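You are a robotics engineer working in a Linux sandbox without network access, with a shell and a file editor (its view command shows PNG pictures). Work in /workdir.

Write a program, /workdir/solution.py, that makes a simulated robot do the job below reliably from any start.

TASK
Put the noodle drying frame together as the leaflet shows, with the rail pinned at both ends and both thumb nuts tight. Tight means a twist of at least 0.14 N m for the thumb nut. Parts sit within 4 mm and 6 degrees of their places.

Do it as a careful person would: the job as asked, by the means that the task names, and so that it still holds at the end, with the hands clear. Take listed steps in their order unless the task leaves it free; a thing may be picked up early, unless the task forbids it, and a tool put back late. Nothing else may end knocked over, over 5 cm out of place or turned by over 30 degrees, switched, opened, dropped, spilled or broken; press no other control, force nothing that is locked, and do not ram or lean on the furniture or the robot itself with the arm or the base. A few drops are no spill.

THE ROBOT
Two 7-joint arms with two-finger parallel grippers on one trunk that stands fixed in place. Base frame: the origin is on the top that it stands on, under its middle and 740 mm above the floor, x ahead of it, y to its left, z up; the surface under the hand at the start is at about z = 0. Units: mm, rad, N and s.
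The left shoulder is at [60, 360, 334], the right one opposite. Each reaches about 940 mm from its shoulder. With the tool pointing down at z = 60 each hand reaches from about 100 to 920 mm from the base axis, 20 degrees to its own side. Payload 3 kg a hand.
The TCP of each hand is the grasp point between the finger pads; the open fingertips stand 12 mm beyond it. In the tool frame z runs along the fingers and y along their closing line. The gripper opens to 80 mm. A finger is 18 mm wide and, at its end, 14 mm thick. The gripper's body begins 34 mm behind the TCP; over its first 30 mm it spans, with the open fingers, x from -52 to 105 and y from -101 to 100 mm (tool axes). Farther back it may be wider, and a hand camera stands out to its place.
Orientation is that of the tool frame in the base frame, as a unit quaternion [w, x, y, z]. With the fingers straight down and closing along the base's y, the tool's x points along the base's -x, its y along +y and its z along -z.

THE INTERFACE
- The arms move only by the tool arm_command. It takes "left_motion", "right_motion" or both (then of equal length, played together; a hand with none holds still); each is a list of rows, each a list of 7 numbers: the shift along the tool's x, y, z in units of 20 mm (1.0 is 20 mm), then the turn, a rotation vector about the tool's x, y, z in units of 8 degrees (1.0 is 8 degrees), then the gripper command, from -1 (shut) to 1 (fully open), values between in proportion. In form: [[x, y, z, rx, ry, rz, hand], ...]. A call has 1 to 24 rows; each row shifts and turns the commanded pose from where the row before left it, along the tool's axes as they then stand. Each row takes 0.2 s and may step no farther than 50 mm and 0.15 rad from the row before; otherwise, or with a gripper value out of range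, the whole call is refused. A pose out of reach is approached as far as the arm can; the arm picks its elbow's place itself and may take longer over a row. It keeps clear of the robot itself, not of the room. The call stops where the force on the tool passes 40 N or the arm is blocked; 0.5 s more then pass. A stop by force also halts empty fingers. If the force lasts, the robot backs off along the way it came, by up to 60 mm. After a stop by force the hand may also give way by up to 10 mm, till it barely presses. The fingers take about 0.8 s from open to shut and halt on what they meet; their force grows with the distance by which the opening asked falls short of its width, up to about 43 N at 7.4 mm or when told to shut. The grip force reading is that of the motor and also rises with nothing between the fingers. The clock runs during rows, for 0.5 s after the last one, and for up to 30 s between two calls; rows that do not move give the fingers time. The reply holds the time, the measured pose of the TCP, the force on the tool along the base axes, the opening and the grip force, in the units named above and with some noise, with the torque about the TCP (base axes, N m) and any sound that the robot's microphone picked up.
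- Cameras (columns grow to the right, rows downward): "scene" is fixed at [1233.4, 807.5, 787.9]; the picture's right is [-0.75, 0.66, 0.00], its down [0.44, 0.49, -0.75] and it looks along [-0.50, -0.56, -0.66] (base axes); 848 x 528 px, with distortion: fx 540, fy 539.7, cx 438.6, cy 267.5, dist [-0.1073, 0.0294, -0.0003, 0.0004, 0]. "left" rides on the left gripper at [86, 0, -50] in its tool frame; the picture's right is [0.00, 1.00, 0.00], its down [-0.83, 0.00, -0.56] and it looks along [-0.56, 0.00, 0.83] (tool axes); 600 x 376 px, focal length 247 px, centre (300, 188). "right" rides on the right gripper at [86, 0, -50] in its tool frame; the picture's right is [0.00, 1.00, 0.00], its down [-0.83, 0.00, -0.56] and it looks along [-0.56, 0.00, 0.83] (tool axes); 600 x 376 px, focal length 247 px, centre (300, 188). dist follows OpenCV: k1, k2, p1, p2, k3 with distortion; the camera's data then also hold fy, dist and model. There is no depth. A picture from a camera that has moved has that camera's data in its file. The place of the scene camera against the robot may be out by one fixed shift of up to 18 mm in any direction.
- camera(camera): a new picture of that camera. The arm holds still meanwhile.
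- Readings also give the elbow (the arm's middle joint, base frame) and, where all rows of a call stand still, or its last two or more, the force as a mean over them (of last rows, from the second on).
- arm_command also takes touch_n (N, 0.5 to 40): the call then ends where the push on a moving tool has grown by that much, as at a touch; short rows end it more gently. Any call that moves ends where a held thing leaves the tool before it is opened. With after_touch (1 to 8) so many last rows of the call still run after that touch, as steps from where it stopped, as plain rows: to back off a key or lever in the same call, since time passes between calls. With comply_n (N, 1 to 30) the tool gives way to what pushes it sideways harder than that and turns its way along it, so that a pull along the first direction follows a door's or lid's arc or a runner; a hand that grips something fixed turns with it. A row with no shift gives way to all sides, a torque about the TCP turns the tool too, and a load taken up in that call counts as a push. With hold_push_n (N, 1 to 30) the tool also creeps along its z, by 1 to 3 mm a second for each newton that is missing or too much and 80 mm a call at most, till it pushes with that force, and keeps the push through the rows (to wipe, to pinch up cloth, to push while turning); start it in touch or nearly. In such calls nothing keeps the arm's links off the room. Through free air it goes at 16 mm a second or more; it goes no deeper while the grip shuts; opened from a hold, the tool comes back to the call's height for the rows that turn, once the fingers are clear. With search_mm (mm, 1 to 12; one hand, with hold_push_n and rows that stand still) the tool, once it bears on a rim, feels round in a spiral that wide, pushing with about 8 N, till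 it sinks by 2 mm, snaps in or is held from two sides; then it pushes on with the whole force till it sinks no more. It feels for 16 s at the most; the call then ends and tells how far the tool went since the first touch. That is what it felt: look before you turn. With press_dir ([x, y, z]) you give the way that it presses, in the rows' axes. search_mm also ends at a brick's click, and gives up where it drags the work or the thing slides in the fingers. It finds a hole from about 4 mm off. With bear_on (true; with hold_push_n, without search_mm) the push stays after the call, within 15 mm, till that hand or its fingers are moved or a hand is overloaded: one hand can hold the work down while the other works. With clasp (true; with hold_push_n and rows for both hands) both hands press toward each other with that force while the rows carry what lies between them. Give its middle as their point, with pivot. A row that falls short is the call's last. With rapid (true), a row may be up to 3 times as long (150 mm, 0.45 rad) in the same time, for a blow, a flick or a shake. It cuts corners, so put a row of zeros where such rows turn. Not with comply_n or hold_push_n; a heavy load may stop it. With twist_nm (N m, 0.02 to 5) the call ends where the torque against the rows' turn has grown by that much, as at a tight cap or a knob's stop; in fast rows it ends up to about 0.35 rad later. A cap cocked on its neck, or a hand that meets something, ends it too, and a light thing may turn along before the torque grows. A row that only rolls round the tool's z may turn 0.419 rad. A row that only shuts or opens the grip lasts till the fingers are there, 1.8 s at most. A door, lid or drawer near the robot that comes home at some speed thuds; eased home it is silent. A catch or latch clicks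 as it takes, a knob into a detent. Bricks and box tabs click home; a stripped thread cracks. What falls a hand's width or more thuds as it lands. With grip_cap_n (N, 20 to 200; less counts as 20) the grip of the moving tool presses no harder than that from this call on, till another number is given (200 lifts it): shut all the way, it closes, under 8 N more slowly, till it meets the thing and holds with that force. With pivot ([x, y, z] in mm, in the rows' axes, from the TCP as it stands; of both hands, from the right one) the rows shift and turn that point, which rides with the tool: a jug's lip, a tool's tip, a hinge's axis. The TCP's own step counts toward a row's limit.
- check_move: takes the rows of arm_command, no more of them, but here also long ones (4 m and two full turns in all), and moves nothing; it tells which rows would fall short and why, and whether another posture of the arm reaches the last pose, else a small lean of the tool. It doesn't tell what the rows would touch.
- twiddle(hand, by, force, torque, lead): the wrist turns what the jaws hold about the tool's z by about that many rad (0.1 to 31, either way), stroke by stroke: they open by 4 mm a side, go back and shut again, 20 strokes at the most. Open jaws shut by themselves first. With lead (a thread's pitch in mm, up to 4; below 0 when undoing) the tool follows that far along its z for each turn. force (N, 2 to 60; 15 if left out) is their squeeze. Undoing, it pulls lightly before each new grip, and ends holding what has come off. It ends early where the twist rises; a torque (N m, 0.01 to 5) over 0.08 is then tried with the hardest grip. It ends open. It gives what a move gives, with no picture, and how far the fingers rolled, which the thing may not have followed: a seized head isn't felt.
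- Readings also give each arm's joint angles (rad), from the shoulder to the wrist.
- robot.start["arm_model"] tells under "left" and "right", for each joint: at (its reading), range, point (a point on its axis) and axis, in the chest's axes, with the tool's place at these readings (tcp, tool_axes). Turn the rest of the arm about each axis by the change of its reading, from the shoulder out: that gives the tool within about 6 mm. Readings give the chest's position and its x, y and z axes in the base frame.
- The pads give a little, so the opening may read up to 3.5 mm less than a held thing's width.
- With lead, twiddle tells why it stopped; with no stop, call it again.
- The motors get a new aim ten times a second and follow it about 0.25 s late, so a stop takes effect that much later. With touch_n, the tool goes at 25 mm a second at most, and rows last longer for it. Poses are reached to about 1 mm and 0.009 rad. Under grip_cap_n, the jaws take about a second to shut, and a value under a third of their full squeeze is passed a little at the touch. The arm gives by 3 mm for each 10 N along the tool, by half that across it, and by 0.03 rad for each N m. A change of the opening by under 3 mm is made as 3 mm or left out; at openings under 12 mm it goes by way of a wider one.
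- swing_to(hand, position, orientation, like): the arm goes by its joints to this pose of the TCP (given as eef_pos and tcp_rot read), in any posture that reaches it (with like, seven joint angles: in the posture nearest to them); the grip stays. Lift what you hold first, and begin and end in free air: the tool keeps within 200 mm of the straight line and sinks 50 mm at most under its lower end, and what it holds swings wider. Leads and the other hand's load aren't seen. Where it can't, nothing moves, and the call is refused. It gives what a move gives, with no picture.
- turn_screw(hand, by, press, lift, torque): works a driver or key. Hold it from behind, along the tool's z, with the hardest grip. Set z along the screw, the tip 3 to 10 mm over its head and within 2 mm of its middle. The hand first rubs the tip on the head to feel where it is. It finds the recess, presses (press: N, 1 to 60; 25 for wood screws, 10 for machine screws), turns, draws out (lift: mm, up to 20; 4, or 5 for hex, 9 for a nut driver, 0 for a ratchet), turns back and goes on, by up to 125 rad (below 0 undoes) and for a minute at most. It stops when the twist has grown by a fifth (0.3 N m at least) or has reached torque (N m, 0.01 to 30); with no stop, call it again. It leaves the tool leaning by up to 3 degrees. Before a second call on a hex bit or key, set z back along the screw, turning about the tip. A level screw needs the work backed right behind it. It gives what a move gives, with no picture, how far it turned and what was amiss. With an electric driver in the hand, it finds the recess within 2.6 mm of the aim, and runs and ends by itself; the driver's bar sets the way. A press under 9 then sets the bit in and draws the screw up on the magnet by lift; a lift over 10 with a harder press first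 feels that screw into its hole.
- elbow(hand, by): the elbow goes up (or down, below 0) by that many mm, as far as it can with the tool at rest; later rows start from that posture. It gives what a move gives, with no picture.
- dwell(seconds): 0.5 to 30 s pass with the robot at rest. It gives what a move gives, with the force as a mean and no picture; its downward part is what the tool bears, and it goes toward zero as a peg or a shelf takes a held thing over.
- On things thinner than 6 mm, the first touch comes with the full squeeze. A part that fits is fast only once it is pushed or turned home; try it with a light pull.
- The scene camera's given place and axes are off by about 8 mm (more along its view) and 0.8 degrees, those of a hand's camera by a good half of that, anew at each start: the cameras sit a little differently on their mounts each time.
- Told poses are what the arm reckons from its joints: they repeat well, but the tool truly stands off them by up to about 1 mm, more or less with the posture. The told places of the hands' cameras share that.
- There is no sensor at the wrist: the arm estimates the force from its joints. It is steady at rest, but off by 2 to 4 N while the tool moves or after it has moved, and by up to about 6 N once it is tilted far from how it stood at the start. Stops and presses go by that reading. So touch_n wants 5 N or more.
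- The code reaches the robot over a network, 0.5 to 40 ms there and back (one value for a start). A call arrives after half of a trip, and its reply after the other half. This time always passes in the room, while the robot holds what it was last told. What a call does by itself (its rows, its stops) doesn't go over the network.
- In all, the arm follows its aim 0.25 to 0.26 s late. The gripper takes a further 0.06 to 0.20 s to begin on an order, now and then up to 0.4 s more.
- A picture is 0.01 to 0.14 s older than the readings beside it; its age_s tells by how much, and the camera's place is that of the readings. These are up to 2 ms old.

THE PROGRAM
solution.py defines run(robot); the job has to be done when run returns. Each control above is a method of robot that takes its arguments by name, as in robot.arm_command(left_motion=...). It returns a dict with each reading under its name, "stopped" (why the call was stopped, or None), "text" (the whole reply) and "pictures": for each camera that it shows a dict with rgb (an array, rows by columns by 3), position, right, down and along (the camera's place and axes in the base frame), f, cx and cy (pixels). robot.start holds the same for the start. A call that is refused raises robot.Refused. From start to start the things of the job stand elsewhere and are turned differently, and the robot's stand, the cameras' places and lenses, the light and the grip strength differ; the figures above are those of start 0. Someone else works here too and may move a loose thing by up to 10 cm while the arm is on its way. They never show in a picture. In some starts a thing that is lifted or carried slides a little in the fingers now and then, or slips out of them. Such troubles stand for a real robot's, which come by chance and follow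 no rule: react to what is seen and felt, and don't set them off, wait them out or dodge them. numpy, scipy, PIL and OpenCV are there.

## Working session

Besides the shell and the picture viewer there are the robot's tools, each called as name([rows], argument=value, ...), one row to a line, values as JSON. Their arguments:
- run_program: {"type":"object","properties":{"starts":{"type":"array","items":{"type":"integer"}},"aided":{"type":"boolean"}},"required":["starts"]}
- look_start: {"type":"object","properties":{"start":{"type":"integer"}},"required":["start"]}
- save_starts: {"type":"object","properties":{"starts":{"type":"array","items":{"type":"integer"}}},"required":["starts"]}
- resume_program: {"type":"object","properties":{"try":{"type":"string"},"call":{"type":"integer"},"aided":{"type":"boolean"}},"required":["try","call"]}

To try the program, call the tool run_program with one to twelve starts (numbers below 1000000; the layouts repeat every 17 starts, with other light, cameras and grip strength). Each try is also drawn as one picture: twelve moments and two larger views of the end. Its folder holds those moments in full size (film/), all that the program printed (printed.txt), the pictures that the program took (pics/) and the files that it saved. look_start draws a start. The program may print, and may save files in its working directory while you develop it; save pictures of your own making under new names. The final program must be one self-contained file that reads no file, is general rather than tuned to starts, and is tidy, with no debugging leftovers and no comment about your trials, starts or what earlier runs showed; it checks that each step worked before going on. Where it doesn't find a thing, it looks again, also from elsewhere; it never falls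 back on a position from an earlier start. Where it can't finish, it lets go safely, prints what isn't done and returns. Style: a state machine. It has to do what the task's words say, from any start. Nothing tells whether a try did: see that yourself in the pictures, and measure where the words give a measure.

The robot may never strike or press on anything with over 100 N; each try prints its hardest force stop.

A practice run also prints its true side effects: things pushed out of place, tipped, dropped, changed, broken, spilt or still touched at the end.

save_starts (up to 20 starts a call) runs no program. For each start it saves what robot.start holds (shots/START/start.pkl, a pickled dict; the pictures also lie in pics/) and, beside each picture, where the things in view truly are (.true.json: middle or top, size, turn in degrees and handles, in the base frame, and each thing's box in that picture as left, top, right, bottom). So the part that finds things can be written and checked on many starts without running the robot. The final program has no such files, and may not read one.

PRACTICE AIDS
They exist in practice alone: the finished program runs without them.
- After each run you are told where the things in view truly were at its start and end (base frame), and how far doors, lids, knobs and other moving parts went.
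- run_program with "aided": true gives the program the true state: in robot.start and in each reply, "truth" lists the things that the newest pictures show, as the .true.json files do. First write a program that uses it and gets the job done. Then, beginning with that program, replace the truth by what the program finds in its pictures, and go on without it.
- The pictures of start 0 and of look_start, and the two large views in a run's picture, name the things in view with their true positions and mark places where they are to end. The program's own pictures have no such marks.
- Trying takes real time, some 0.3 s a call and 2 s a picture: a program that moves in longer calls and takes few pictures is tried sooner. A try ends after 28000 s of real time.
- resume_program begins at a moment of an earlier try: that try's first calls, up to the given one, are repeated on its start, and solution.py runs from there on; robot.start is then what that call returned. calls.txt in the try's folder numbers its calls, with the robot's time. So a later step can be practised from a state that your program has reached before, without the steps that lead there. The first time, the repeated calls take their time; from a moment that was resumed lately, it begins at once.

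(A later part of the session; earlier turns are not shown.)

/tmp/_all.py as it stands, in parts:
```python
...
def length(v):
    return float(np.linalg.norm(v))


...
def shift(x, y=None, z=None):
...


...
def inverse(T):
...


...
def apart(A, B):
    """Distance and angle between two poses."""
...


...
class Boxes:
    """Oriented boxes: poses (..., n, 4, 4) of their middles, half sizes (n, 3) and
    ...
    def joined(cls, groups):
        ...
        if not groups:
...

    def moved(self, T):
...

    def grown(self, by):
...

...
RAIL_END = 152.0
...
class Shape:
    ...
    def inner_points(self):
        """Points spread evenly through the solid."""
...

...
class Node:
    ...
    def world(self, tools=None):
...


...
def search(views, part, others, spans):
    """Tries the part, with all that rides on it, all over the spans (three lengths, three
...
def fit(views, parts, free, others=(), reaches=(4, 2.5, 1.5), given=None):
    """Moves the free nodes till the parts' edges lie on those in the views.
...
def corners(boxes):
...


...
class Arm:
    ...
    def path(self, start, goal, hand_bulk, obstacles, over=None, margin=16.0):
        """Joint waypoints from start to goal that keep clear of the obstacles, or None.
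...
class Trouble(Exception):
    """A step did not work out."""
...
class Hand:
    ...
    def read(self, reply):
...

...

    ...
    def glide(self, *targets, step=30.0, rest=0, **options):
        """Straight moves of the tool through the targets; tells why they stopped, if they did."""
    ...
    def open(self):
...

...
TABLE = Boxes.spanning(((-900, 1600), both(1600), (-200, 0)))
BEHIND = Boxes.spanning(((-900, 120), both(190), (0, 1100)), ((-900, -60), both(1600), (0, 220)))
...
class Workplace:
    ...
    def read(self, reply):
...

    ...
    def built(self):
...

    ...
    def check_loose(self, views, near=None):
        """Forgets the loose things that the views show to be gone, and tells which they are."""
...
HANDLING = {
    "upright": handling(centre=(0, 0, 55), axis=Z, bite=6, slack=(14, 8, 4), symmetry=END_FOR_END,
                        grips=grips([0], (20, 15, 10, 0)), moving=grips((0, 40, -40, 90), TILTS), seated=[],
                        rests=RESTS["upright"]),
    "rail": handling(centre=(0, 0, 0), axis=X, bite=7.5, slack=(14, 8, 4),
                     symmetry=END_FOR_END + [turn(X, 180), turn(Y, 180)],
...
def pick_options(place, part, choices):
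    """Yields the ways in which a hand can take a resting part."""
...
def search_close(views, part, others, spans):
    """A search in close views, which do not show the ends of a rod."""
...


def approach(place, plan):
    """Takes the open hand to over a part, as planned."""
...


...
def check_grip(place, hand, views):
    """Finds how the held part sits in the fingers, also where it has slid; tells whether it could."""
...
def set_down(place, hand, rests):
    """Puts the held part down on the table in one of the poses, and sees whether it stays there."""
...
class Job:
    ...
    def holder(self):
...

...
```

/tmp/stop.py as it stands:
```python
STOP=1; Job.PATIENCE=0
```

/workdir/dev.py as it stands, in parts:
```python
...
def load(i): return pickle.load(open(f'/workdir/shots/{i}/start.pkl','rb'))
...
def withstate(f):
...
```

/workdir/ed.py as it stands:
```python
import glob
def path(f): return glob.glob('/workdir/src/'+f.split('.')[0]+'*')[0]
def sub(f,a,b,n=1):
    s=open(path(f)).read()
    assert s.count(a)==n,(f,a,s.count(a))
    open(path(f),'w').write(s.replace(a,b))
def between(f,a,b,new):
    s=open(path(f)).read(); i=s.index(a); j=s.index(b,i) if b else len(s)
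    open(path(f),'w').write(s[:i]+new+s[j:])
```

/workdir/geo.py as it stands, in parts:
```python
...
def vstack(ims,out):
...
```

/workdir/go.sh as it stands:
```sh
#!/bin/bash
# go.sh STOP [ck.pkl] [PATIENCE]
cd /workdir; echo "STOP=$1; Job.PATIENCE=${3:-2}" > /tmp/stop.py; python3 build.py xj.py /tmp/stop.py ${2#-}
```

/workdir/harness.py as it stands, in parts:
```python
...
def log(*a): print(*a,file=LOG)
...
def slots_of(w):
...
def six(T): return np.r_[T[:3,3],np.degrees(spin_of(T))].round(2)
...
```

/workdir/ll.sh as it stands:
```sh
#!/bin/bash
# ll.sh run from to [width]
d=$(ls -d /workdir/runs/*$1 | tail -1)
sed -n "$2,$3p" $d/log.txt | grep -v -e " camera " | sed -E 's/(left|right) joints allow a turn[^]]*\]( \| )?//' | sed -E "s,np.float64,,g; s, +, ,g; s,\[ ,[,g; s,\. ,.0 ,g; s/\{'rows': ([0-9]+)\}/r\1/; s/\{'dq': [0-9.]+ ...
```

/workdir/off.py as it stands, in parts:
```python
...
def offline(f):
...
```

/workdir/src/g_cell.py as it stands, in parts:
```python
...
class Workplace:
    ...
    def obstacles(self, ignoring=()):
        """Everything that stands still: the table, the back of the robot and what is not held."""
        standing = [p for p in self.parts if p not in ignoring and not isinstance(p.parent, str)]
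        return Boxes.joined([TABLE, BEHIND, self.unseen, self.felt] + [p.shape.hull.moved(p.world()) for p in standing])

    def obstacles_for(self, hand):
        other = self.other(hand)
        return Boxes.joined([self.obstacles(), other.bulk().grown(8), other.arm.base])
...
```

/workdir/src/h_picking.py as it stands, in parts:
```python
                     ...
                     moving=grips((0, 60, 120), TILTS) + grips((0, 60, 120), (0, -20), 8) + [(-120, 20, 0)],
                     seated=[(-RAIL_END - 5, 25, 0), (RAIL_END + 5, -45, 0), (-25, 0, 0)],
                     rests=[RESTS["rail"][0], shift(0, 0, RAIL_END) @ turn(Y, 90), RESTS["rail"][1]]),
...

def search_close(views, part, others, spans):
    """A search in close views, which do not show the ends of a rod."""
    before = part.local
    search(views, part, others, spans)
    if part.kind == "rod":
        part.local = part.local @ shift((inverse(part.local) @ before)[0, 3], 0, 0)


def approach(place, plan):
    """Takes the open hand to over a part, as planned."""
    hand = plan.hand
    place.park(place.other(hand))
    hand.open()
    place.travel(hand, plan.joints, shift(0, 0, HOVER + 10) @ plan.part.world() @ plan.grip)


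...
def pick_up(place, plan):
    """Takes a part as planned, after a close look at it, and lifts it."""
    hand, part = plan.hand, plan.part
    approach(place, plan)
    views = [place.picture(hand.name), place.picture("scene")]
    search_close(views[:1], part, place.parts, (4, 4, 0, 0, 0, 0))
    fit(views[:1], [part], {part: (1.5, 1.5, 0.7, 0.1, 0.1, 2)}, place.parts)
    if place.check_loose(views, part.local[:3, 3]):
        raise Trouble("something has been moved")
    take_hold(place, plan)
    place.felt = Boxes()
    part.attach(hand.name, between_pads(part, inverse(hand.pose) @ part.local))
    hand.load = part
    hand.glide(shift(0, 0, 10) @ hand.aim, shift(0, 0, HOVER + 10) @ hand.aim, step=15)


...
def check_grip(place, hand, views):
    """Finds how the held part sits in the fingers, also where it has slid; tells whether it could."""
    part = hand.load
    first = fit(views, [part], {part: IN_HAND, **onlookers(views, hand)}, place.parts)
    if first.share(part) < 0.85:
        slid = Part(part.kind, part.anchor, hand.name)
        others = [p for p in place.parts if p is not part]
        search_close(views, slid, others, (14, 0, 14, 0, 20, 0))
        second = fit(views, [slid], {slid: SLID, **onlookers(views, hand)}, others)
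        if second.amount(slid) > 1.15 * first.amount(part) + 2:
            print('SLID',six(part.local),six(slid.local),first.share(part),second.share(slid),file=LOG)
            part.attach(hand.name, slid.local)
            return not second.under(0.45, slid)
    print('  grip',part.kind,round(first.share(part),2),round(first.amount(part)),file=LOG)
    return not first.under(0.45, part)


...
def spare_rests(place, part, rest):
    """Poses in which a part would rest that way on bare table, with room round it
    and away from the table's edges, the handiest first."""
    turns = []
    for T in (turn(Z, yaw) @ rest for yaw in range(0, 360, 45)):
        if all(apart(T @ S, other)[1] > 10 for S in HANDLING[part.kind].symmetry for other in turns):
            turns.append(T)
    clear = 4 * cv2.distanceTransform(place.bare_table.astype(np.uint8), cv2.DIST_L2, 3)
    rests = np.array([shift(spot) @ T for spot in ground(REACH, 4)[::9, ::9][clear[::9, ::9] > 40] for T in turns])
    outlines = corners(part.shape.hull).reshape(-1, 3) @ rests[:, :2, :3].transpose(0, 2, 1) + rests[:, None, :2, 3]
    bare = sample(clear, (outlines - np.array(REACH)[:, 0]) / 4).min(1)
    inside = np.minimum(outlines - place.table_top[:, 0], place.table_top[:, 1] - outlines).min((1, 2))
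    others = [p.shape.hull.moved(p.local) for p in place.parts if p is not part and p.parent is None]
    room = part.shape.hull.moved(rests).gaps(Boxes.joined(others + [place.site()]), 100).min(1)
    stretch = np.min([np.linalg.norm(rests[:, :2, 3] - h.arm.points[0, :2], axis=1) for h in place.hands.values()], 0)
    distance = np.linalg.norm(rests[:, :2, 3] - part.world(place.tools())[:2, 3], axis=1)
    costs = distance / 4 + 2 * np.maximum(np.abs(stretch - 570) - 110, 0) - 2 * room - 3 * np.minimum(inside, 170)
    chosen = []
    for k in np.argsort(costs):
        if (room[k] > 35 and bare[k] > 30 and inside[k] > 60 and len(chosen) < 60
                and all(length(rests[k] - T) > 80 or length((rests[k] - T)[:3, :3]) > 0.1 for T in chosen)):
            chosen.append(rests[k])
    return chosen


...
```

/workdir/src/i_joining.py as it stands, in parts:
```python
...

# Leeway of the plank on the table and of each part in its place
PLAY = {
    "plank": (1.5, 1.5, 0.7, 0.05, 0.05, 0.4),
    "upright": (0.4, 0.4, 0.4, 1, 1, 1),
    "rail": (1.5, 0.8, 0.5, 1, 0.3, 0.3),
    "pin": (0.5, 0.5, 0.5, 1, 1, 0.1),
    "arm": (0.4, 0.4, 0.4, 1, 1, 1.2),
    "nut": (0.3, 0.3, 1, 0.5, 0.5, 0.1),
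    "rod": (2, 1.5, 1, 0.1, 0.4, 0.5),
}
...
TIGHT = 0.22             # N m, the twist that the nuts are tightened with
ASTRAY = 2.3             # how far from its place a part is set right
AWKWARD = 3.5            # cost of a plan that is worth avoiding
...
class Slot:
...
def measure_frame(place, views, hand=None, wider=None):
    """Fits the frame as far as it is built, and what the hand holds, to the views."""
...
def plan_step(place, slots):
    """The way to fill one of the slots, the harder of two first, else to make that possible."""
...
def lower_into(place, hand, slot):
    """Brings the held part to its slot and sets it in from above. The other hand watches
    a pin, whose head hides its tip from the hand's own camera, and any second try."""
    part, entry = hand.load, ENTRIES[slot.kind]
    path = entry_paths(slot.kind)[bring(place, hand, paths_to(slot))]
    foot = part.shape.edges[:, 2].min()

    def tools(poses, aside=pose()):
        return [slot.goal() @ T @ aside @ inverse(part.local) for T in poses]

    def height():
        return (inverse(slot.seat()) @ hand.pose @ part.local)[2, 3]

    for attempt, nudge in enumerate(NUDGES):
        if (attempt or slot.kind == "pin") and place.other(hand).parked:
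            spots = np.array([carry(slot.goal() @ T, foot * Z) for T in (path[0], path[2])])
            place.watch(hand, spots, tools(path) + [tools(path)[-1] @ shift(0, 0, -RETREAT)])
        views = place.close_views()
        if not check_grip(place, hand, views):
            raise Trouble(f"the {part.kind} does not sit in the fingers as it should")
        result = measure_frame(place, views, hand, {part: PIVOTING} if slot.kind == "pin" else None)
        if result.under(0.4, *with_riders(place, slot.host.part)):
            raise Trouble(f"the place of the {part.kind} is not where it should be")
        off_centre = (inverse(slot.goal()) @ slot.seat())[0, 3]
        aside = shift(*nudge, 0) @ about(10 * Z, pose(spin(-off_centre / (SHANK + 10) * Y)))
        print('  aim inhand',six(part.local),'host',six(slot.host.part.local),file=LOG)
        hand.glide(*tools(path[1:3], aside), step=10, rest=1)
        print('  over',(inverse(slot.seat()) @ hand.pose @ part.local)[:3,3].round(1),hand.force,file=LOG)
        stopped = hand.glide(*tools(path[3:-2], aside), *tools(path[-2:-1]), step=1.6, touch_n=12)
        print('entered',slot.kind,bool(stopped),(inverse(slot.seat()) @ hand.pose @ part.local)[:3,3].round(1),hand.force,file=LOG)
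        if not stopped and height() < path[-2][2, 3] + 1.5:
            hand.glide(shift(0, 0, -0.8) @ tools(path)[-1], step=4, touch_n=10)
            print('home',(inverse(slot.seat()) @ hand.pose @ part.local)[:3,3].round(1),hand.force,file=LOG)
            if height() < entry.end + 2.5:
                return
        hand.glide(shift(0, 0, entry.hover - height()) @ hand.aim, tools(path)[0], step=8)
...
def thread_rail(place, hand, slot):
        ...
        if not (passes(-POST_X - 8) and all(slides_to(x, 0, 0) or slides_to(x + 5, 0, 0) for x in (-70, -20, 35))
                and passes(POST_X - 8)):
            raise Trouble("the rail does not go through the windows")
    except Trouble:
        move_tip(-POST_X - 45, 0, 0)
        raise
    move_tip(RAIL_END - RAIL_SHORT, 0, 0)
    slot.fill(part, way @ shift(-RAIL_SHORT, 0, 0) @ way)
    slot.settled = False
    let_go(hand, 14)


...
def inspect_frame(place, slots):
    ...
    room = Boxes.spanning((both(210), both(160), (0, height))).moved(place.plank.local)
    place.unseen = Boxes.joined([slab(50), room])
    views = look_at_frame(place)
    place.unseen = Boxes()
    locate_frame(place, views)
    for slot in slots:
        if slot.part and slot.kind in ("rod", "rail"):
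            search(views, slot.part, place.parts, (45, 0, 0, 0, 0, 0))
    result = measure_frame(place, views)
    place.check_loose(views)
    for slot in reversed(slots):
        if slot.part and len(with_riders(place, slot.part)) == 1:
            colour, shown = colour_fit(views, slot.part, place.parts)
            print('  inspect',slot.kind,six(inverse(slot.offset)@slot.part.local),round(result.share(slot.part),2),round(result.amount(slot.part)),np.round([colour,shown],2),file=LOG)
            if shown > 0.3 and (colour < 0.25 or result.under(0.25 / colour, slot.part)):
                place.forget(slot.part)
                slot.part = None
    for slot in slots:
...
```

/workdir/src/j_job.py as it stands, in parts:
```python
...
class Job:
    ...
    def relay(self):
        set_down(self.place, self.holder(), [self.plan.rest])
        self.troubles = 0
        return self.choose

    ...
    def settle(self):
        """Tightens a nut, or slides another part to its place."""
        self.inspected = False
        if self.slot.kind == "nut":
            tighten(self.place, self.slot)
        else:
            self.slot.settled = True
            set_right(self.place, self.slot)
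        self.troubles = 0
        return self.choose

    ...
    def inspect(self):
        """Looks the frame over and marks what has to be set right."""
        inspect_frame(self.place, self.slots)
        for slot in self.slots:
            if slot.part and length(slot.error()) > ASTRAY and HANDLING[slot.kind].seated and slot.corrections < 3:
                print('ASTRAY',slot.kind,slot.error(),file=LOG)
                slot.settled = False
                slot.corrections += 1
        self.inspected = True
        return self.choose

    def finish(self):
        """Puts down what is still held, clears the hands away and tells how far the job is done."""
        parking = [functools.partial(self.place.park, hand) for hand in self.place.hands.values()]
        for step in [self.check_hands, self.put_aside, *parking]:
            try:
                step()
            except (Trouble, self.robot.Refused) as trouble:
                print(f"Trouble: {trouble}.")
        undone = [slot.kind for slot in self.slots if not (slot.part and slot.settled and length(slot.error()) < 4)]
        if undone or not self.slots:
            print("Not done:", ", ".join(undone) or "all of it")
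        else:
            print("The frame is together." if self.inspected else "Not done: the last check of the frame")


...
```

```bash
cd /workdir && ./ll.sh 027_start18 1066 1100 150 | grep -v "^ = "; echo; ./ll.sh 027_start23 956 973 150 | grep -v "^ = "; echo; tail -32 runs/027_start27/log.txt | cut -c1-190 | grep -v -e "^   = " -e camera
```

```text
home [-0.4 -0.2 -0.5] [-0.1 -2.0 -0.3]
#557 t=1208.2 arm_c l [723.1 118.1 225.6] F[-0.9 -2.6 -1.9] gap 16.5 r2 
#558 t=1209.7 arm_c l [721.6 108.2 264.8] F[0.3 -2.2 -1.5] gap 16.5 r5 
#559 t=1211.2 arm_c l [721.7 108.3 264.6] F[0.3 -2.2 -1.3] gap 80.0 r2 
 fit plank 0.97/112 upright 0.93/59,0.94/37 rail 0.87/180 arm 0.95/21,0.83/136 rod 0.98/218,0.61/112,0.98/189,0.43/167,0.96/222 nut 0.62/12 pin 0.89/8
seated rod [1.05 0.18 1.69 -0.0 -0.09 -0.03] host [630.86 128.36 0.21 -0.01 -0.01 84.26]
STATE choose
CHECKPOINT 14 call 561 cpu 236.5
PLAN rod right 0.12 [585.5 -319.74 16.0 ] [0.0 0.0 7.5 180.0 -0.0 -0.01] [588.0 -310.0 6.] cpu 265.4
STATE pick
#562 t=1243.2 swing l [630.1 525.2 360.4] F[-1.3 -1.6 -0.3] gap 80.0  
#563 t=1244.8 swing l [329.8 718.8 379.7] F[-0.9 -1.9 0.2] gap 80.0  
#564 t=1247.8 swing r [585.3 -320.2 79.3] F[-1.0 -1.1 -0.8] gap 79.8  
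#567 t=1249.4 arm_c r [585.0 -318.1 69.4] F[-0.6 0.1 0.7] gap 24.2 r4 
#568 t=1252.2 arm_c r [584.7 -318.5 24.4] F[-1.0 -0.5 1.3] gap 24.2 {touch_n: 15 rows: 11} 
#569 t=1253.3 arm_c r [584.7 -318.5 24.5] F[-1.0 -0.5 1.7] gap 10.6 r2 
#570 t=1254.6 arm_c r [584.2 -318.0 79.2] F[-0.7 0.7 0.2] gap 10.6 r4 
STATE relay
#571 t=1255.5 swing r [587.4 -310.5 58.5] F[-1.4 0.1 1.4] gap 10.6  
 grip rod 1.0 102
#573 t=1258.0 arm_c r [587.8 -310.3 30.5] F[-2.0 0.1 1.6] gap 10.6 {touch_n: 7 rows: 14} STOP the force on the tool changed by a
#574 t=1259.9 arm_c r [588.5 -309.7 58.3] F[-1.8 0.5 -0.1] gap 10.6 r3 
TROUBLE something is in the way where the rod was to be put down
STATE recover
#575 t=1261.5 dwell r [588.4 -309.8 58.2] F[-1.7 0.5 -0.1] gap 10.6 {seconds: 1} 

#491 t=1149.4 swing r [661.4 -197.9 78.5] F[0.5 -1.1 1.0] gap 80.0  
#494 t=1150.9 arm_c r [660.2 -197.1 69.1] F[0.3 0.4 0.5] gap 23.5 r4 
#495 t=1153.7 arm_c r [660.1 -196.9 24.7] F[0.7 -1.0 2.0] gap 23.5 {touch_n: 15 rows: 11} 
#496 t=1155.0 arm_c r [660.2 -196.9 24.7] F[0.6 -1.1 2.4] gap 10.7 r2 
#497 t=1156.3 arm_c r [660.2 -197.1 79.2] F[0.6 -1.1 0.0] gap 10.7 r4 
STATE relay
#498 t=1157.8 swing r [515.2 -129.8 58.2] F[0.5 -2.7 0.7] gap 10.7  
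 grip rod 1.0 100
#500 t=1160.9 arm_c r [516.1 -129.3 22.2] F[0.7 -1.4 1.6] gap 10.7 {touch_n: 7 rows: 14} STOP the force on the tool changed by a
#501 t=1162.2 arm_c r [515.4 -129.6 58.8] F[-0.1 -1.1 0.2] gap 10.7 r4 
TROUBLE something is in the way where the rod was to be put down
STATE recover

   near left [-0.731, 1.382, 0.522, 1.119, 1.077, 2.224, 0.658] [ 60.  60.  60.  60.  60.  60.  60.  19. -21. -32.]
   near right [0.661, 0.974, 0.469, 1.204, -1.08, 0.55, 1.508] [25. 29. 45. 60. 60. 44. 43. 47. 60. 60.]
  over [ 47.8 -17.5  69.8] [-1.1  3.  -1. ]
#847 t=1295.6 arm_c l [655.9, 412.0, 182.9] F[-2.7, 1.9, -2.5] gap 16.6 {'touch_n': 12, 'rows': 24} STOP the arm was blocked (hand on somet
     the left wrist leant on something, up to 45 N | hardest press of base, trunk or arm so far: 59 N
   near left [-0.733, 1.382, 0.524, 1.121, 1.08, 2.224, 0.654] [ 60.  60.  60.  60.  60.  60.  60.  18. -21. -32.]
   near right [0.661, 0.974, 0.469, 1.204, -1.08, 0.55, 1.508] [25. 29. 45. 60. 60. 44. 43. 47. 60. 60.]
entered pin True [ 48.  -18.2  71.2] [-2.7  1.9 -2.5]
#848 t=1296.4 arm_c l [656.2, 412.9, 182.7] F[-1.9, 2.4, -1.7] gap 16.6 {'rows': 23} STOP the arm was blocked; the commanded
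     the left wrist leant on something, up to 29 N | hardest press of base, trunk or arm so far: 59 N
   near left [-0.733, 1.384, 0.525, 1.117, 1.08, 2.225, 0.658] [ 60.  60.  60.  60.  60.  60.  60.  19. -21. -32.]
   near right [0.661, 0.974, 0.469, 1.204, -1.08, 0.55, 1.508] [25. 29. 45. 60. 60. 44. 43. 47. 60. 60.]
TROUBLE the pin does not go in
#849 t=1297.9 dwell r [543.5, 342.7, 197.8] F[-0.9, 1.4, 0.8] gap 79.9 {'seconds': 1} 
     the left wrist leant on something, up to 6 N | hardest press of base, trunk or arm so far: 59 N
   near left [-0.733, 1.384, 0.525, 1.117, 1.08, 2.225, 0.658] [ 60.  60.  60.  60.  60.  60.  60.  19. -21. -32.]
   near right [0.661, 0.974, 0.469, 1.204, -1.08, 0.552, 1.508] [25. 29. 45. 60. 60. 44. 43. 47. 60. 60.]
#850 t=1299.8 swing r [544.7, 341.7, 379.0] F[0.1, 1.6, 1.0] gap 79.9 {'dq': 0.039} 
     the left wrist leant on something, up to 12 N | hardest press of base, trunk or arm so far: 59 N
   near left [-0.733, 1.384, 0.525, 1.117, 1.08, 2.225, 0.658] [ 60.  60.  60.  60.  60.  60.  60.  19. -21. -32.]
   near right [0.642, 0.792, 0.583, 1.096, -0.864, 0.812, 1.267] [28. 13. 17. 60. 60. 60. 60. 60. 60. 60.]
#851 t=1301.7 swing r [737.8, -303.8, 410.3] F[0.3, -0.3, 0.2] gap 79.9 {'dq': 0.022} STOP the arm was blocked; the commanded
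     the left wrist leant on something, up to 13 N | hardest press of base, trunk or arm so far: 59 N
   near left [-0.733, 1.388, 0.525, 1.108, 1.082, 2.227, 0.663] [ 60.  59.  60.  60.  60.  60.  60.  19. -20. -32.]
#852 t=1305.2 swing l [330.1, 719.7, 380.1] F[1.5, 0.6, 1.2] gap 16.6 {'dq': 0.005} 
     the left wrist leant on something, up to 6 N | hardest press of base, trunk or arm so far: 59 N
#853 t=1307.9 swing r [331.0, -719.4, 380.4] F[-0.1, 0.0, -0.2] gap 79.9 {'dq': 0.011} 
     hardest press of base, trunk or arm so far: 59 N
JUDGE upright 2.2 1.4 | rail 9.1 | pin 446.0 223.9 | arm 491.0 314.9 | nut 566.5 377.6 | rod 351.6 341.0 332.7 323.7 323.8 326.7 t 1307.9
```

```bash
cd /workdir && n=$(wc -l < runs/027_start27/log.txt); ./ll.sh 027_start27 $((n-88)) $((n-31)) 160 | grep -v -e "^ = " -e "hardest press of base trunk or arm so far: [0-9]* N$" | tail -42; grep -n "leant" runs/027_start27/log.txt | head -3 | cut -c1-150
```

```text
 near right [0.661 0.974 0.471 1.204 -1.08 0.552 1.508] [25.0 29.0 45.0 60.0 60.0 43.0 43.0 46.0 60.0 60.]
entered pin True [48.6 -17.9 68.3] [-0.5 3.2 -0.5]
#833 t=1283.9 arm_c l [659.4 417.6 174.9] F[-0.7 2.6 0.7] gap 16.6 r22 STOP the arm was blocked (hand on somet
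 near left [-0.719 1.4 0.508 1.063 1.059 2.222 0.656] [59.0 55.0 60.0 60.0 60.0 60.0 60.0 22.0 -20.0 -30.]
 near right [0.661 0.974 0.471 1.204 -1.08 0.552 1.508] [25.0 29.0 45.0 60.0 60.0 43.0 43.0 46.0 60.0 60.]
 grip pin 0.85 46
 fit plank 1.00/188 upright 0.92/19,0.92/236 rail 0.96/154 pin 0.85/53
 aim inhand [-16.18 0.18 10.7 13.3 99.6 11.05] host [-33.72 -1.75 97.71 -0.63 0.08 0.05]
#836 t=1285.3 arm_c l [656.6 413.7 179.3] F[-0.2 3.4 -1.1] gap 16.6 r6 STOP the arm was blocked (hand on somet
 near left [-0.728 1.384 0.515 1.103 1.072 2.222 0.656] [60.0 59.0 60.0 60.0 60.0 60.0 60.0 21.0 -20.0 -31.]
 near right [0.661 0.974 0.471 1.204 -1.08 0.55 1.508] [25.0 29.0 45.0 60.0 60.0 43.0 43.0 46.0 60.0 60.]
 over [49.8 -18.7 67.6] [-0.2 3.4 -1.1]
#837 t=1287.3 arm_c l [655.9 413.7 179.6] F[0.5 3.1 -1.3] gap 16.6 {touch_n: 12 rows: 24} STOP the arm was blocked (hand on somet
 near left [-0.728 1.386 0.517 1.105 1.072 2.227 0.658] [60.0 59.0 60.0 60.0 60.0 60.0 60.0 19.0 -21.0 -32.]
 near right [0.661 0.974 0.471 1.204 -1.08 0.552 1.508] [25.0 29.0 45.0 60.0 60.0 43.0 43.0 46.0 60.0 60.]
entered pin True [49.8 -18.0 68.0 ] [0.5 3.1 -1.3]
#838 t=1288.1 arm_c l [656.1 413.9 179.1] F[0.3 2.7 -1.1] gap 16.6 r23 STOP the arm was blocked (hand on somet
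 near left [-0.726 1.389 0.517 1.098 1.07 2.227 0.658] [60.0 58.0 60.0 60.0 60.0 60.0 60.0 20.0 -21.0 -32.]
 near right [0.661 0.974 0.471 1.204 -1.08 0.552 1.508] [25.0 29.0 45.0 60.0 60.0 43.0 43.0 46.0 60.0 60.]
 grip pin 0.83 45
 fit plank 1.00/186 upright 0.91/19,0.95/219 rail 0.97/155 pin 0.81/52
 aim inhand [-16.34 0.22 10.66 13.29 99.31 11.05] host [-33.93 -1.74 97.74 -0.62 0.09 0.06]
#841 t=1289.4 arm_c l [655.6 413.2 181.3] F[0.1 2.7 -2.0] gap 16.6 r6 STOP the arm was blocked (hand on somet
 near left [-0.73 1.384 0.52 1.11 1.075 2.227 0.656] [60.0 60.0 60.0 60.0 60.0 60.0 60.0 20.0 -20.0 -31.]
 near right [0.661 0.974 0.471 1.204 -1.08 0.552 1.508] [25.0 29.0 45.0 60.0 60.0 43.0 43.0 46.0 60.0 60.]
 over [49.1 -17.9 69.4] [0.1 2.7 -2.0 ]
#842 t=1291.3 arm_c l [655.4 412.5 180.3] F[-1.0 3.7 -1.7] gap 16.6 {touch_n: 12 rows: 24} STOP the arm was blocked (hand on somet
 near left [-0.73 1.384 0.52 1.11 1.073 2.225 0.656] [60.0 60.0 60.0 60.0 60.0 60.0 60.0 20.0 -20.0 -31.]
 near right [0.661 0.974 0.471 1.204 -1.08 0.552 1.508] [25.0 29.0 45.0 60.0 60.0 43.0 43.0 46.0 60.0 60.]
entered pin True [48.5 -17.6 68.3] [-1.0 3.7 -1.7]
#843 t=1292.2 arm_c l [655.9 412.8 179.8] F[-0.7 3.9 -1.1] gap 16.6 r23 STOP the arm was blocked; the commanded
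 near left [-0.728 1.386 0.518 1.107 1.072 2.225 0.654] [60.0 59.0 60.0 60.0 60.0 60.0 60.0 19.0 -21.0 -32.]
 near right [0.661 0.974 0.471 1.204 -1.08 0.552 1.508] [25.0 29.0 45.0 60.0 60.0 43.0 43.0 46.0 60.0 60.]
 grip pin 0.85 46
 fit plank 1.00/186 upright 0.89/20,0.95/218 rail 0.97/157 pin 0.81/51
 aim inhand [-16.25 0.25 10.72 13.33 99.5 11.0 ] host [-34.07 -1.76 97.73 -0.61 0.09 0.05]
#846 t=1293.3 arm_c l [655.4 411.7 181.6] F[-1.1 3.0 -1.0] gap 16.6 r6 STOP the arm was blocked (hand on somet
 near left [-0.731 1.382 0.522 1.119 1.077 2.224 0.658] [60.0 60.0 60.0 60.0 60.0 60.0 60.0 19.0 -21.0 -32.]
1342:     the left upper arm leant on something, up to 44 N | hardest press of base, trunk or arm so far: 43 N
1346:     the left upper arm leant on something, up to 53 N | hardest press of base, trunk or arm so far: 50 N
1359:     the left upper arm leant on something, up to 42 N | hardest press of base, trunk or arm so far: 50 N
```

```bash
cd /workdir && ./ll.sh 027_start27 1296 1347 175 | grep -v -e "^ = " -e "hardest press of base trunk or arm so far: [0-9]* N$" -e "near right" | tail -42; grep -n -e TROUBLE -e PLAN -e "entered pin" runs/027_start27/log.txt | sed -E 's, +, ,g' | awk -F: '$1>1000 && $1<1400' | cut -c1-130
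```

```text
#626 t=943.8 arm_c l [487.9 522.4 91.0] F[-0.5 1.4 -0.2] gap 32.4 r4 
#627 t=946.5 arm_c l [488.7 522.4 46.7] F[-0.2 0.9 -1.4] gap 32.4 {touch_n: 15 rows: 11} 
#628 t=947.8 arm_c l [488.7 522.4 46.7] F[-0.3 0.9 -1.0] gap 16.3 r2 
#629 t=949.1 arm_c l [488.5 522.2 101.7] F[-2.7 1.1 -1.0] gap 16.3 r4 
STATE join
 grip pin 1.0 37
#631 t=950.6 swing l [488.0 522.0 360.3] F[-2.3 1.1 -1.6] gap 16.3  
#632 t=953.0 swing l [649.1 108.4 360.2] F[-0.1 2.3 4.2] gap 16.3  
#633 t=954.1 swing l [649.5 108.7 167.4] F[-0.6 0.8 4.8] gap 16.3  
 grip pin 0.97 37
SHIFTED rail [-17.53 -0.61 97.97 0.14 -0.04 0.25] [-21.97 -0.7 97.96 0.16 -0.03 0.25] 245 263
 fit plank 1.00/63 upright 0.86/133,1.00/24 rail 0.83/28 pin 0.97/38
 aim inhand [-11.35 0.13 16.77 -155.92 0.05 -89.9 ] host [-21.97 -0.7 97.96 0.16 -0.03 0.25]
#635 t=957.9 arm_c l [648.7 136.2 160.4] F[-1.6 1.1 3.6] gap 16.3 r14 
 over [16.3 0.2 34.7] [-1.6 1.1 3.6]
#636 t=963.2 arm_c l [649.3 131.8 151.5] F[-2.2 0.7 7.6] gap 16.3 {touch_n: 12 rows: 24} 
#637 t=965.1 arm_c l [649.5 130.7 150.1] F[-0.8 2.2 9.7] gap 16.3 {touch_n: 12 rows: 7} 
entered pin False [22.1 -0.4 26.2] [-0.8 2.2 9.7]
#638 t=966.6 arm_c l [650.0 110.8 166.2] F[-0.7 2.1 3.6] gap 16.3 r5 
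SLID [-11.51 0.04 16.58 -155.69 0.07 -90.28] [-13.61 0.09 11.13 -132.23 -0.19 -121.86] 0.47368421052631576 0.7486318960259332
 fit plank 1.00/54 upright 0.88/125,1.00/24 rail 0.96/28 pin 0.82/43
 aim inhand [-13.52 0.08 10.96 -131.96 -0.28 -122.07] host [-22.04 -0.65 97.99 0.15 -0.03 0.13]
#640 t=968.6 arm_c l [648.0 135.0 158.5] F[0.1 -0.1 2.8] gap 16.3 r5 
 over [17.7 0.5 35.3] [0.1 -0.1 2.8]
#641 t=973.9 arm_c l [648.8 130.7 149.3] F[-0.5 0.0 10.4] gap 16.3 {touch_n: 12 rows: 24} 
#642 t=976.0 arm_c l [649.1 129.4 148.1] F[-0.8 -0.4 13.1] gap 16.3 {touch_n: 12 rows: 7} 
entered pin False [21.5 -0.5 27.9] [-0.8 -0.4 13.1]
#643 t=977.6 arm_c l [648.6 110.7 163.9] F[0.3 1.2 2.6] gap 16.3 r5 
SLID [-13.44 -0.1 11.0 -132.15 -0.17 -121.93] [-14.71 0.08 9.92 -118.55 -0.22 -135.23] 0.46470536599205114 0.8651250299352101
 fit plank 1.00/12 upright 0.70/114,0.94/43 rail 0.78/22 pin 0.88/46
 aim inhand [-14.88 0.09 9.92 -118.14 -0.24 -135.57] host [-22.89 -0.56 97.91 0.1 -0.09 0.22]
#645 t=980.6 arm_c l [648.9 133.3 158.8] F[-0.1 0.8 3.9] gap 16.3 r10 
 over [18.6 -0.4 35.7] [-0.1 0.8 3.9]
#646 t=985.9 arm_c l [649.7 128.3 148.0] F[-2.8 -0.7 9.0] gap 16.3 {touch_n: 12 rows: 24} 
#647 t=988.6 arm_c l [649.6 127.2 162.8] F[0.2 0.2 2.6] gap 16.3 {touch_n: 12 rows: 8} STOP the arm was blocked (upper arm on 
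 near left [0.777 1.295 -0.164 0.864 -1.042 2.169 -0.902] [7.0 5.0 9.0 35.0 60.0 60.0 57.0 53.0 60.0 60.]
entered pin True [21.3 -1.0 43.3] [0.2 0.2 2.6]
#648 t=990.6 arm_c l [649.2 119.1 178.7] F[-0.9 1.2 2.2] gap 16.3 r4 STOP the arm was blocked (upper arm on 
 near left [0.791 1.29 -0.176 0.843 -1.052 2.19 -0.937] [5.0 7.0 11.0 36.0 60.0 60.0 60.0 60.0 60.0 60.]
1010:entered pin True [-1.7 -0.7 30. ] [0.9 0.9 4.4]
1020:entered pin True [-1. -0.1 29.9] [-0.9 -0.2 3.5]
1030:entered pin True [-2. -1.2 29.9] [-1.6 0.1 6.8]
1040:entered pin True [-1.8 0.9 30. ] [ 2.7 -1.6 6.6]
1050:entered pin True [-0.8 1. 29.6] [-0.2 1.2 5.9]
1060:entered pin True [-2.2 -0.2 30.1] [0.2 0.5 3.9]
1062:TROUBLE the pin does not go in
1094:entered pin True [ 4.6 -0.8 29.5] [0.5 0.2 4.9]
1104:entered pin True [ 4.4 0.2 29.4] [ 0.7 -0.2 5.7]
1114:entered pin True [ 4.8 -0.8 28.6] [0.4 1.6 4.8]
1124:entered pin True [ 2.7 1.2 29.8] [-1.6 -0.3 6.7]
1134:entered pin True [ 5.5 0.5 30.3] [-1.7 -0.5 7.4]
1144:entered pin True [ 3. -0.3 30.1] [1.1 1.2 5.3]
1146:TROUBLE the pin does not go in
1178:PLAN pin left 0.05 [372. 698. 29.] [ 7.36 4.25 17.79 31.29 -116.78 18.07] False cpu 176.5
1204:entered pin True [-0.2 -0.4 30.4] [0.9 2.3 6. ]
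1214:entered pin True [ 0.8 0.5 30.2] [2.2 1.9 4.9]
1225:entered pin True [ 5.9 -2.2 30.4] [0.3 1.1 7.7]
1235:entered pin True [ 6. 0.9 30.1] [-0.3 1.1 7.9]
1246:entered pin True [ 4.3 0.6 29.3] [-1.2 0.7 5.8]
1257:entered pin True [ 4.3 0.4 28.5] [ 0.2 -0.4 4. ]
1259:TROUBLE the pin does not go in
1292:PLAN pin left 0.06 [480. 518. 29.] [ 7.36 4.25 17.79 31.29 -116.78 18.07] False cpu 187.4
1320:entered pin False [22.1 -0.4 26.2] [-0.8 2.2 9.7]
1331:entered pin False [21.5 -0.5 27.9] [-0.8 -0.4 13.1]
1344:entered pin True [21.3 -1. 43.3] [0.2 0.2 2.6]
1361:entered pin True [20.6 1.1 42.6] [-1.1 1.8 2.4]
1377:entered pin True [20.3 -0.5 44.2] [0.7 2.6 3. ]
1392:entered pin True [19.7 -0.2 45.3] [-0.8 2.2 2.1]
1396:TROUBLE the pin does not go in
```

```bash
cd /workdir && cat > t_.py <<'EOF'
from dev import *
for d in sorted(glob.glob('runs/027_start*')):
    if not os.path.exists(d+'/ck_15.pkl'): continue
    L=open(d+'/log.txt').read().split('\n'); out=[]
    names=[l.split('= ')[1] for l in L if l.startswith('   = ')]
    for i,l in enumerate(L):
        if l.startswith('PLAN rod'):
            n=next(x.split('= ')[1] for x in L[i:] if x.startswith('   = '))
            a=pickle.load(open(f'{d}/{names[names.index(n)-1]}.pkl','rb'))['state']['parts']; v,P=withstate(f'{d}/{n}.pkl')
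            A=[T for k,T,par,_ in a if k=='rod' and par is None]; B=[p.local for p in P if p.kind=='rod' and p.parent is None]
            tcp=v.tools[v.mount.parent].local
            b=min(B,key=lambda T:length((T-tcp)[:2,3])); a0=min(A,key=lambda T:length((T-b)[:3,3]))
            dl=tcp[:3,:3].T@(b-a0)[:3,3]
            out.append('(%.1f %.1f %.1f)'%tuple(dl))
    ins=[l.split('[')[1].split()[0] for l in L if l.startswith('  inspect rod')]
    j=[l for l in L if l.startswith('JUDGE')][0].split('rod')[1]
    print(d[-8:],*out,'| insp',*ins[:6][::-1],'| J',j)
EOF
python3 t_.py
```

```text
_start12 (1.6 -0.3 -0.2) (1.0 1.0 -1.6) (1.2 0.8 -1.7) (1.2 0.8 -1.4) (0.4 0.8 -1.5) (1.2 1.1 -1.6) | insp -2.55 -0.31 0.77 1.26 0.99 1.44 | J  1.9 1.2 1.4 1.7 0.4 0.2 t 1055.7
_start18 (0.3 -0.5 -0.9) (1.5 0.3 -0.3) (1.2 -1.5 -0.5) (0.4 2.2 -0.8) (0.3 1.3 -0.7) (0.3 -1.5 -1.1) (0.5 2.2 -0.8) (0.2 0.3 -0.9) | insp 1.88 1.47 0.5 1.13 1.39 0.82 | J  1.7 0.6 1.4 1.1 0.9 0.7 t 1343.1
_start19 (0.1 -0.1 -0.4) (0.4 2.0 -0.6) (0.6 2.4 -0.4) (0.3 1.2 -0.7) (0.3 -1.1 -0.5) (0.9 1.6 -0.2) | insp 0.63 -0.52 -0.14 0.12 0.8 0.32 | J  0.9 1.6 1.4 1.0 0.7 0.7 t 1083.5
_start20 (0.3 -2.6 -0.6) (0.9 1.6 -0.5) (1.3 2.1 -0.5) (1.2 2.3 -0.6) (0.1 -1.7 -0.6) (0.4 -2.8 -0.8) | insp 1.27 1.79 1.78 0.88 0.71 0.42 | J  1.2 0.9 0.9 1.8 1.4 1.1 t 1155.3
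_start22 (0.6 1.0 -0.9) (1.4 1.2 -0.2) (1.2 -0.3 -1.0) (1.4 -0.2 -0.8) (0.2 -1.5 -0.8) (1.3 0.2 -0.5) (1.3 0.7 -0.3) | insp -0.49 -1.25 1.7 2.1 2.93 1.46 | J  1.5 0.9 5.1 1.8 1.0 2.2 t 1464.3
_start23 (0.8 -1.4 -0.0) (0.2 -2.9 -0.7) (1.1 2.3 -1.1) (1.1 1.6 -0.9) (0.7 2.9 -0.7) (1.2 1.6 -1.0) (0.6 -1.6 -1.0) | insp 0.86 0.65 1.22 1.58 0.87 0.64 | J  1.8 0.7 2.2 0.3 0.8 0.4 t 1272.5
_start25 (1.3 -1.2 -1.2) (1.0 -2.4 -1.3) (0.5 -2.8 -1.9) (0.8 2.8 -1.1) (0.5 -1.3 -0.9) (0.8 1.2 -1.1) | insp 1.42 1.16 0.1 -0.41 2.17 2.04 | J  2.0 0.7 0.6 1.7 0.6 1.6 t 1160.5
7_start4 (0.2 2.6 -0.7) (0.3 2.0 -0.9) (1.3 2.3 -0.6) (0.2 1.5 -0.9) (0.3 1.7 -0.6) (0.4 2.8 -1.4) | insp -1.1 -1.14 -1.33 -1.78 -1.71 -1.74 | J  0.7 0.9 1.9 1.8 0.6 1.7 t 1215.9
7_start9 (0.2 -1.1 -0.8) (0.5 0.9 -0.9) (1.0 -1.2 -0.9) (0.8 -1.2 -0.9) (0.4 0.8 -0.6) (1.0 -1.2 -0.8) | insp 1.56 -1.24 0.2 1.21 0.95 1.99 | J  1.6 1.0 1.2 0.5 1.1 1.7 t 1243.6
```

```bash
cd /workdir && cat > e_.py <<'EOF'
from ed import *
# rods: axial place is kept in close views
between('h_','def search_close(','def approach(','''@contextlib.contextmanager
def kept_lengthwise(part):
    """Keeps a rod from being slid along by fits to close views, which show its ends badly."""
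    before = part.local
    yield
    if part.kind == "rod":
        part.local = part.local @ shift((inverse(part.local) @ before)[0, 3], 0, 0)


''')
sub('h_','''    search_close(views[:1], part, place.parts, (4, 4, 0, 0, 0, 0))
    fit(views[:1], [part], {part: (1.5, 1.5, 0.7, 0.1, 0.1, 2)}, place.parts)
''','''    with kept_lengthwise(part):
        search(views[:1], part, place.parts, (4, 4, 0, 0, 0, 0))
        fit(views[:1], [part], {part: (1.5, 1.5, 0.7, 0.1, 0.1, 2)}, place.parts)
''')
sub('h_','''        search_close(views, slid, others, (14, 0, 14, 0, 20, 0))
''','''        with kept_lengthwise(slid):
            search(views, slid, others, (14, 0, 14, 0, 20, 0))
''')
sub('i_','''# Leeway of the plank on the table and of each part in its place
''','''# Leeway of the plank on the table and of each part in its place; only views of the whole frame move a rod along
''')
sub('i_','''"rod": (2, 1.5, 1, 0.1, 0.4, 0.5),''','''"rod": (0.01, 1.5, 1, 0.1, 0.4, 0.5),''')
sub('i_','''    result = measure_frame(place, views)
    place.check_loose(views)''','''    result = measure_frame(place, views, wider={p: (2, *PLAY["rod"][1:]) for p in place.built() if p.kind == "rod"})
    place.check_loose(views)''')
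sub('i_','ASTRAY = 2.3 ','ASTRAY = 2.7 ')
sub('j_','''                slot.settled = False
                slot.corrections += 1
''','''                slot.settled = False
''')
sub('j_','''            self.slot.settled = True
            set_right''','''            self.slot.settled = True
            self.slot.corrections += 1
            set_right''')
sub('j_','''HANDLING[slot.kind].seated and slot.corrections < 3:''','''HANDLING[slot.kind].seated and slot.corrections < 4:''')
# fingers may brush seated rods
sub('g_','''        """Everything that stands still: the table, the back of the robot and what is not held."""
        standing = [p for p in self.parts if p not in ignoring and not isinstance(p.parent, str)]
        return Boxes.joined([TABLE, BEHIND, self.unseen, self.felt] + [p.shape.hull.moved(p.world()) for p in standing])
''','''        """Everything that stands still: the table, the back of the robot and what is not held.
        A rod that lies in its notches may be brushed."""
        standing = [p.shape.hull.moved(p.world()).grown(-2.5 if p.kind == "rod" and p.parent else 0)
                    for p in self.parts if p not in ignoring and not isinstance(p.parent, str)]
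        return Boxes.joined([TABLE, BEHIND, self.unseen, self.felt] + standing)
''')
# bare table under the whole part
sub('h_','''    outlines = corners(part.shape.hull).reshape(-1, 3) @ rests[:, :2, :3].transpose(0, 2, 1) + rests[:, None, :2, 3]
''','''    points = np.vstack([corners(part.shape.hull).reshape(-1, 3), part.shape.inner_points()[:60]])
    outlines = points @ rests[:, :2, :3].transpose(0, 2, 1) + rests[:, None, :2, 3]
''')
sub('h_','''(RAIL_END + 5, -45, 0), (-25, 0, 0)],''','''(RAIL_END + 5, -45, 0), (-25, 0, 0), (RAIL_END + 5, -78, 0)],''')
# lower_into: no unplanned moves
sub('i_','''    foot = part.shape.edges[:, 2].min()
''','''    planned, foot = part.local, part.shape.edges[:, 2].min()
''')
sub('i_','''        if not check_grip(place, hand, views):
            raise Trouble(f"the {part.kind} does not sit in the fingers as it should")''','''        if not check_grip(place, hand, views) or apart(planned, part.local)[1] > 12:
            raise Trouble(f"the {part.kind} does not sit in the fingers as it should")''')
sub('i_','''        hand.glide(*tools(path[1:3], aside), step=10, rest=1)
''','''        if hand.glide(*tools(path[1:3], aside), step=10, rest=1):
            hand.glide(tools(path)[0], step=10)
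            raise Trouble(f"the {part.kind} does not get to its place")
''')
sub('j_','''        set_down(self.place, self.holder(), [self.plan.rest])
        self.troubles = 0
''','''        set_down(self.place, self.holder(), [self.plan.rest])
''')
sub('j_','''[self.check_hands, self.put_aside, *parking]:''','''[self.check_hands, self.put_aside, *parking, self.put_aside, *parking]:''')
EOF
python3 e_.py && cat > t_.py <<'EOF'
from off import *
for s in (18,19,22,23,4,9,12,20,25):
    w=offline(f'runs/027_start{s}/ck_15.pkl'); S=slots_of(w); slot=S[2]; part=slot.part
    print(s,[(p.hand.name,round(p.cost,1),six(p.grip).round().tolist()) for p in pick_options(w,part,HANDLING['rail'].seated)])
for s in (18,22,23):
    w=offline(f'runs/027_start{s}/ck_14.pkl'); S=slots_of(w); t=time.time(); p,sl=plan_step(w,[x for x in S if not x.part]); print(s,p.cost,sl is not None,time.time()-t)
EOF
python3 t_.py
```

```text
18 [('left', np.float64(1.3), [157.0, 0.0, 4.0, -1.0, -102.0, 1.0]), ('right', np.float64(1.3), [-157.0, 0.0, 4.0, 139.0, 1.0, 113.0])]
19 [('left', np.float64(1.2), [157.0, 0.0, 4.0, -0.0, -102.0, 0.0]), ('right', np.float64(1.3), [-157.0, 0.0, 4.0, 140.0, 0.0, 113.0])]
22 [('left', np.float64(1.2), [157.0, -0.0, 4.0, 0.0, -102.0, -0.0]), ('right', np.float64(1.2), [-157.0, -0.0, 4.0, -140.0, 0.0, -113.0])]
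23 [('left', np.float64(1.2), [157.0, -0.0, 4.0, 0.0, -102.0, -0.0]), ('right', np.float64(1.1), [-157.0, -0.0, 4.0, -140.0, 0.0, -113.0])]
4 [('left', np.float64(2.2), [157.0, -0.0, 4.0, 0.0, -102.0, -0.0]), ('right', np.float64(1.5), [157.0, -0.0, 4.0, 0.0, -102.0, -0.0]), ('right', np.float64(1.4), [-157.0, -0.0, 4.0, -140.0, 0.0, -113.0])]
9 [('left', np.float64(1.2), [157.0, 0.0, 4.0, -0.0, -102.0, 0.0]), ('right', np.float64(1.2), [-157.0, 0.0, 4.0, 140.0, 0.0, 113.0])]
12 [('left', np.float64(1.2), [157.0, 0.0, 4.0, -0.0, -102.0, 0.0]), ('left', np.float64(2.3), [-157.0, 0.0, 4.0, 140.0, 0.0, 113.0]), ('right', np.float64(1.4), [-157.0, 0.0, 4.0, 140.0, 0.0, 113.0])]
20 [('left', np.float64(1.4), [157.0, -0.0, 4.0, 0.0, -102.0, -0.0]), ('right', np.float64(1.3), [-157.0, -0.0, 4.0, -140.0, 0.0, -113.0])]
25 [('left', np.float64(1.2), [157.0, 0.0, 4.0, -0.0, -102.0, 0.0]), ('right', np.float64(1.3), [-157.0, 0.0, 4.0, 140.0, 0.0, 113.0])]
18 0.3448461710724889 True 0.9714865684509277
22 0.7033814529819461 True 1.1711246967315674
23 1.3190207113581036 True 1.1564750671386719
```

```bash
cd /workdir && ./go.sh 15 - 6 && python3 -c "
import ast;ast.parse(open('solution.py').read());print('ok')" && python3 lint.py | tail -5
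```

```text
2716 lines
ok
```

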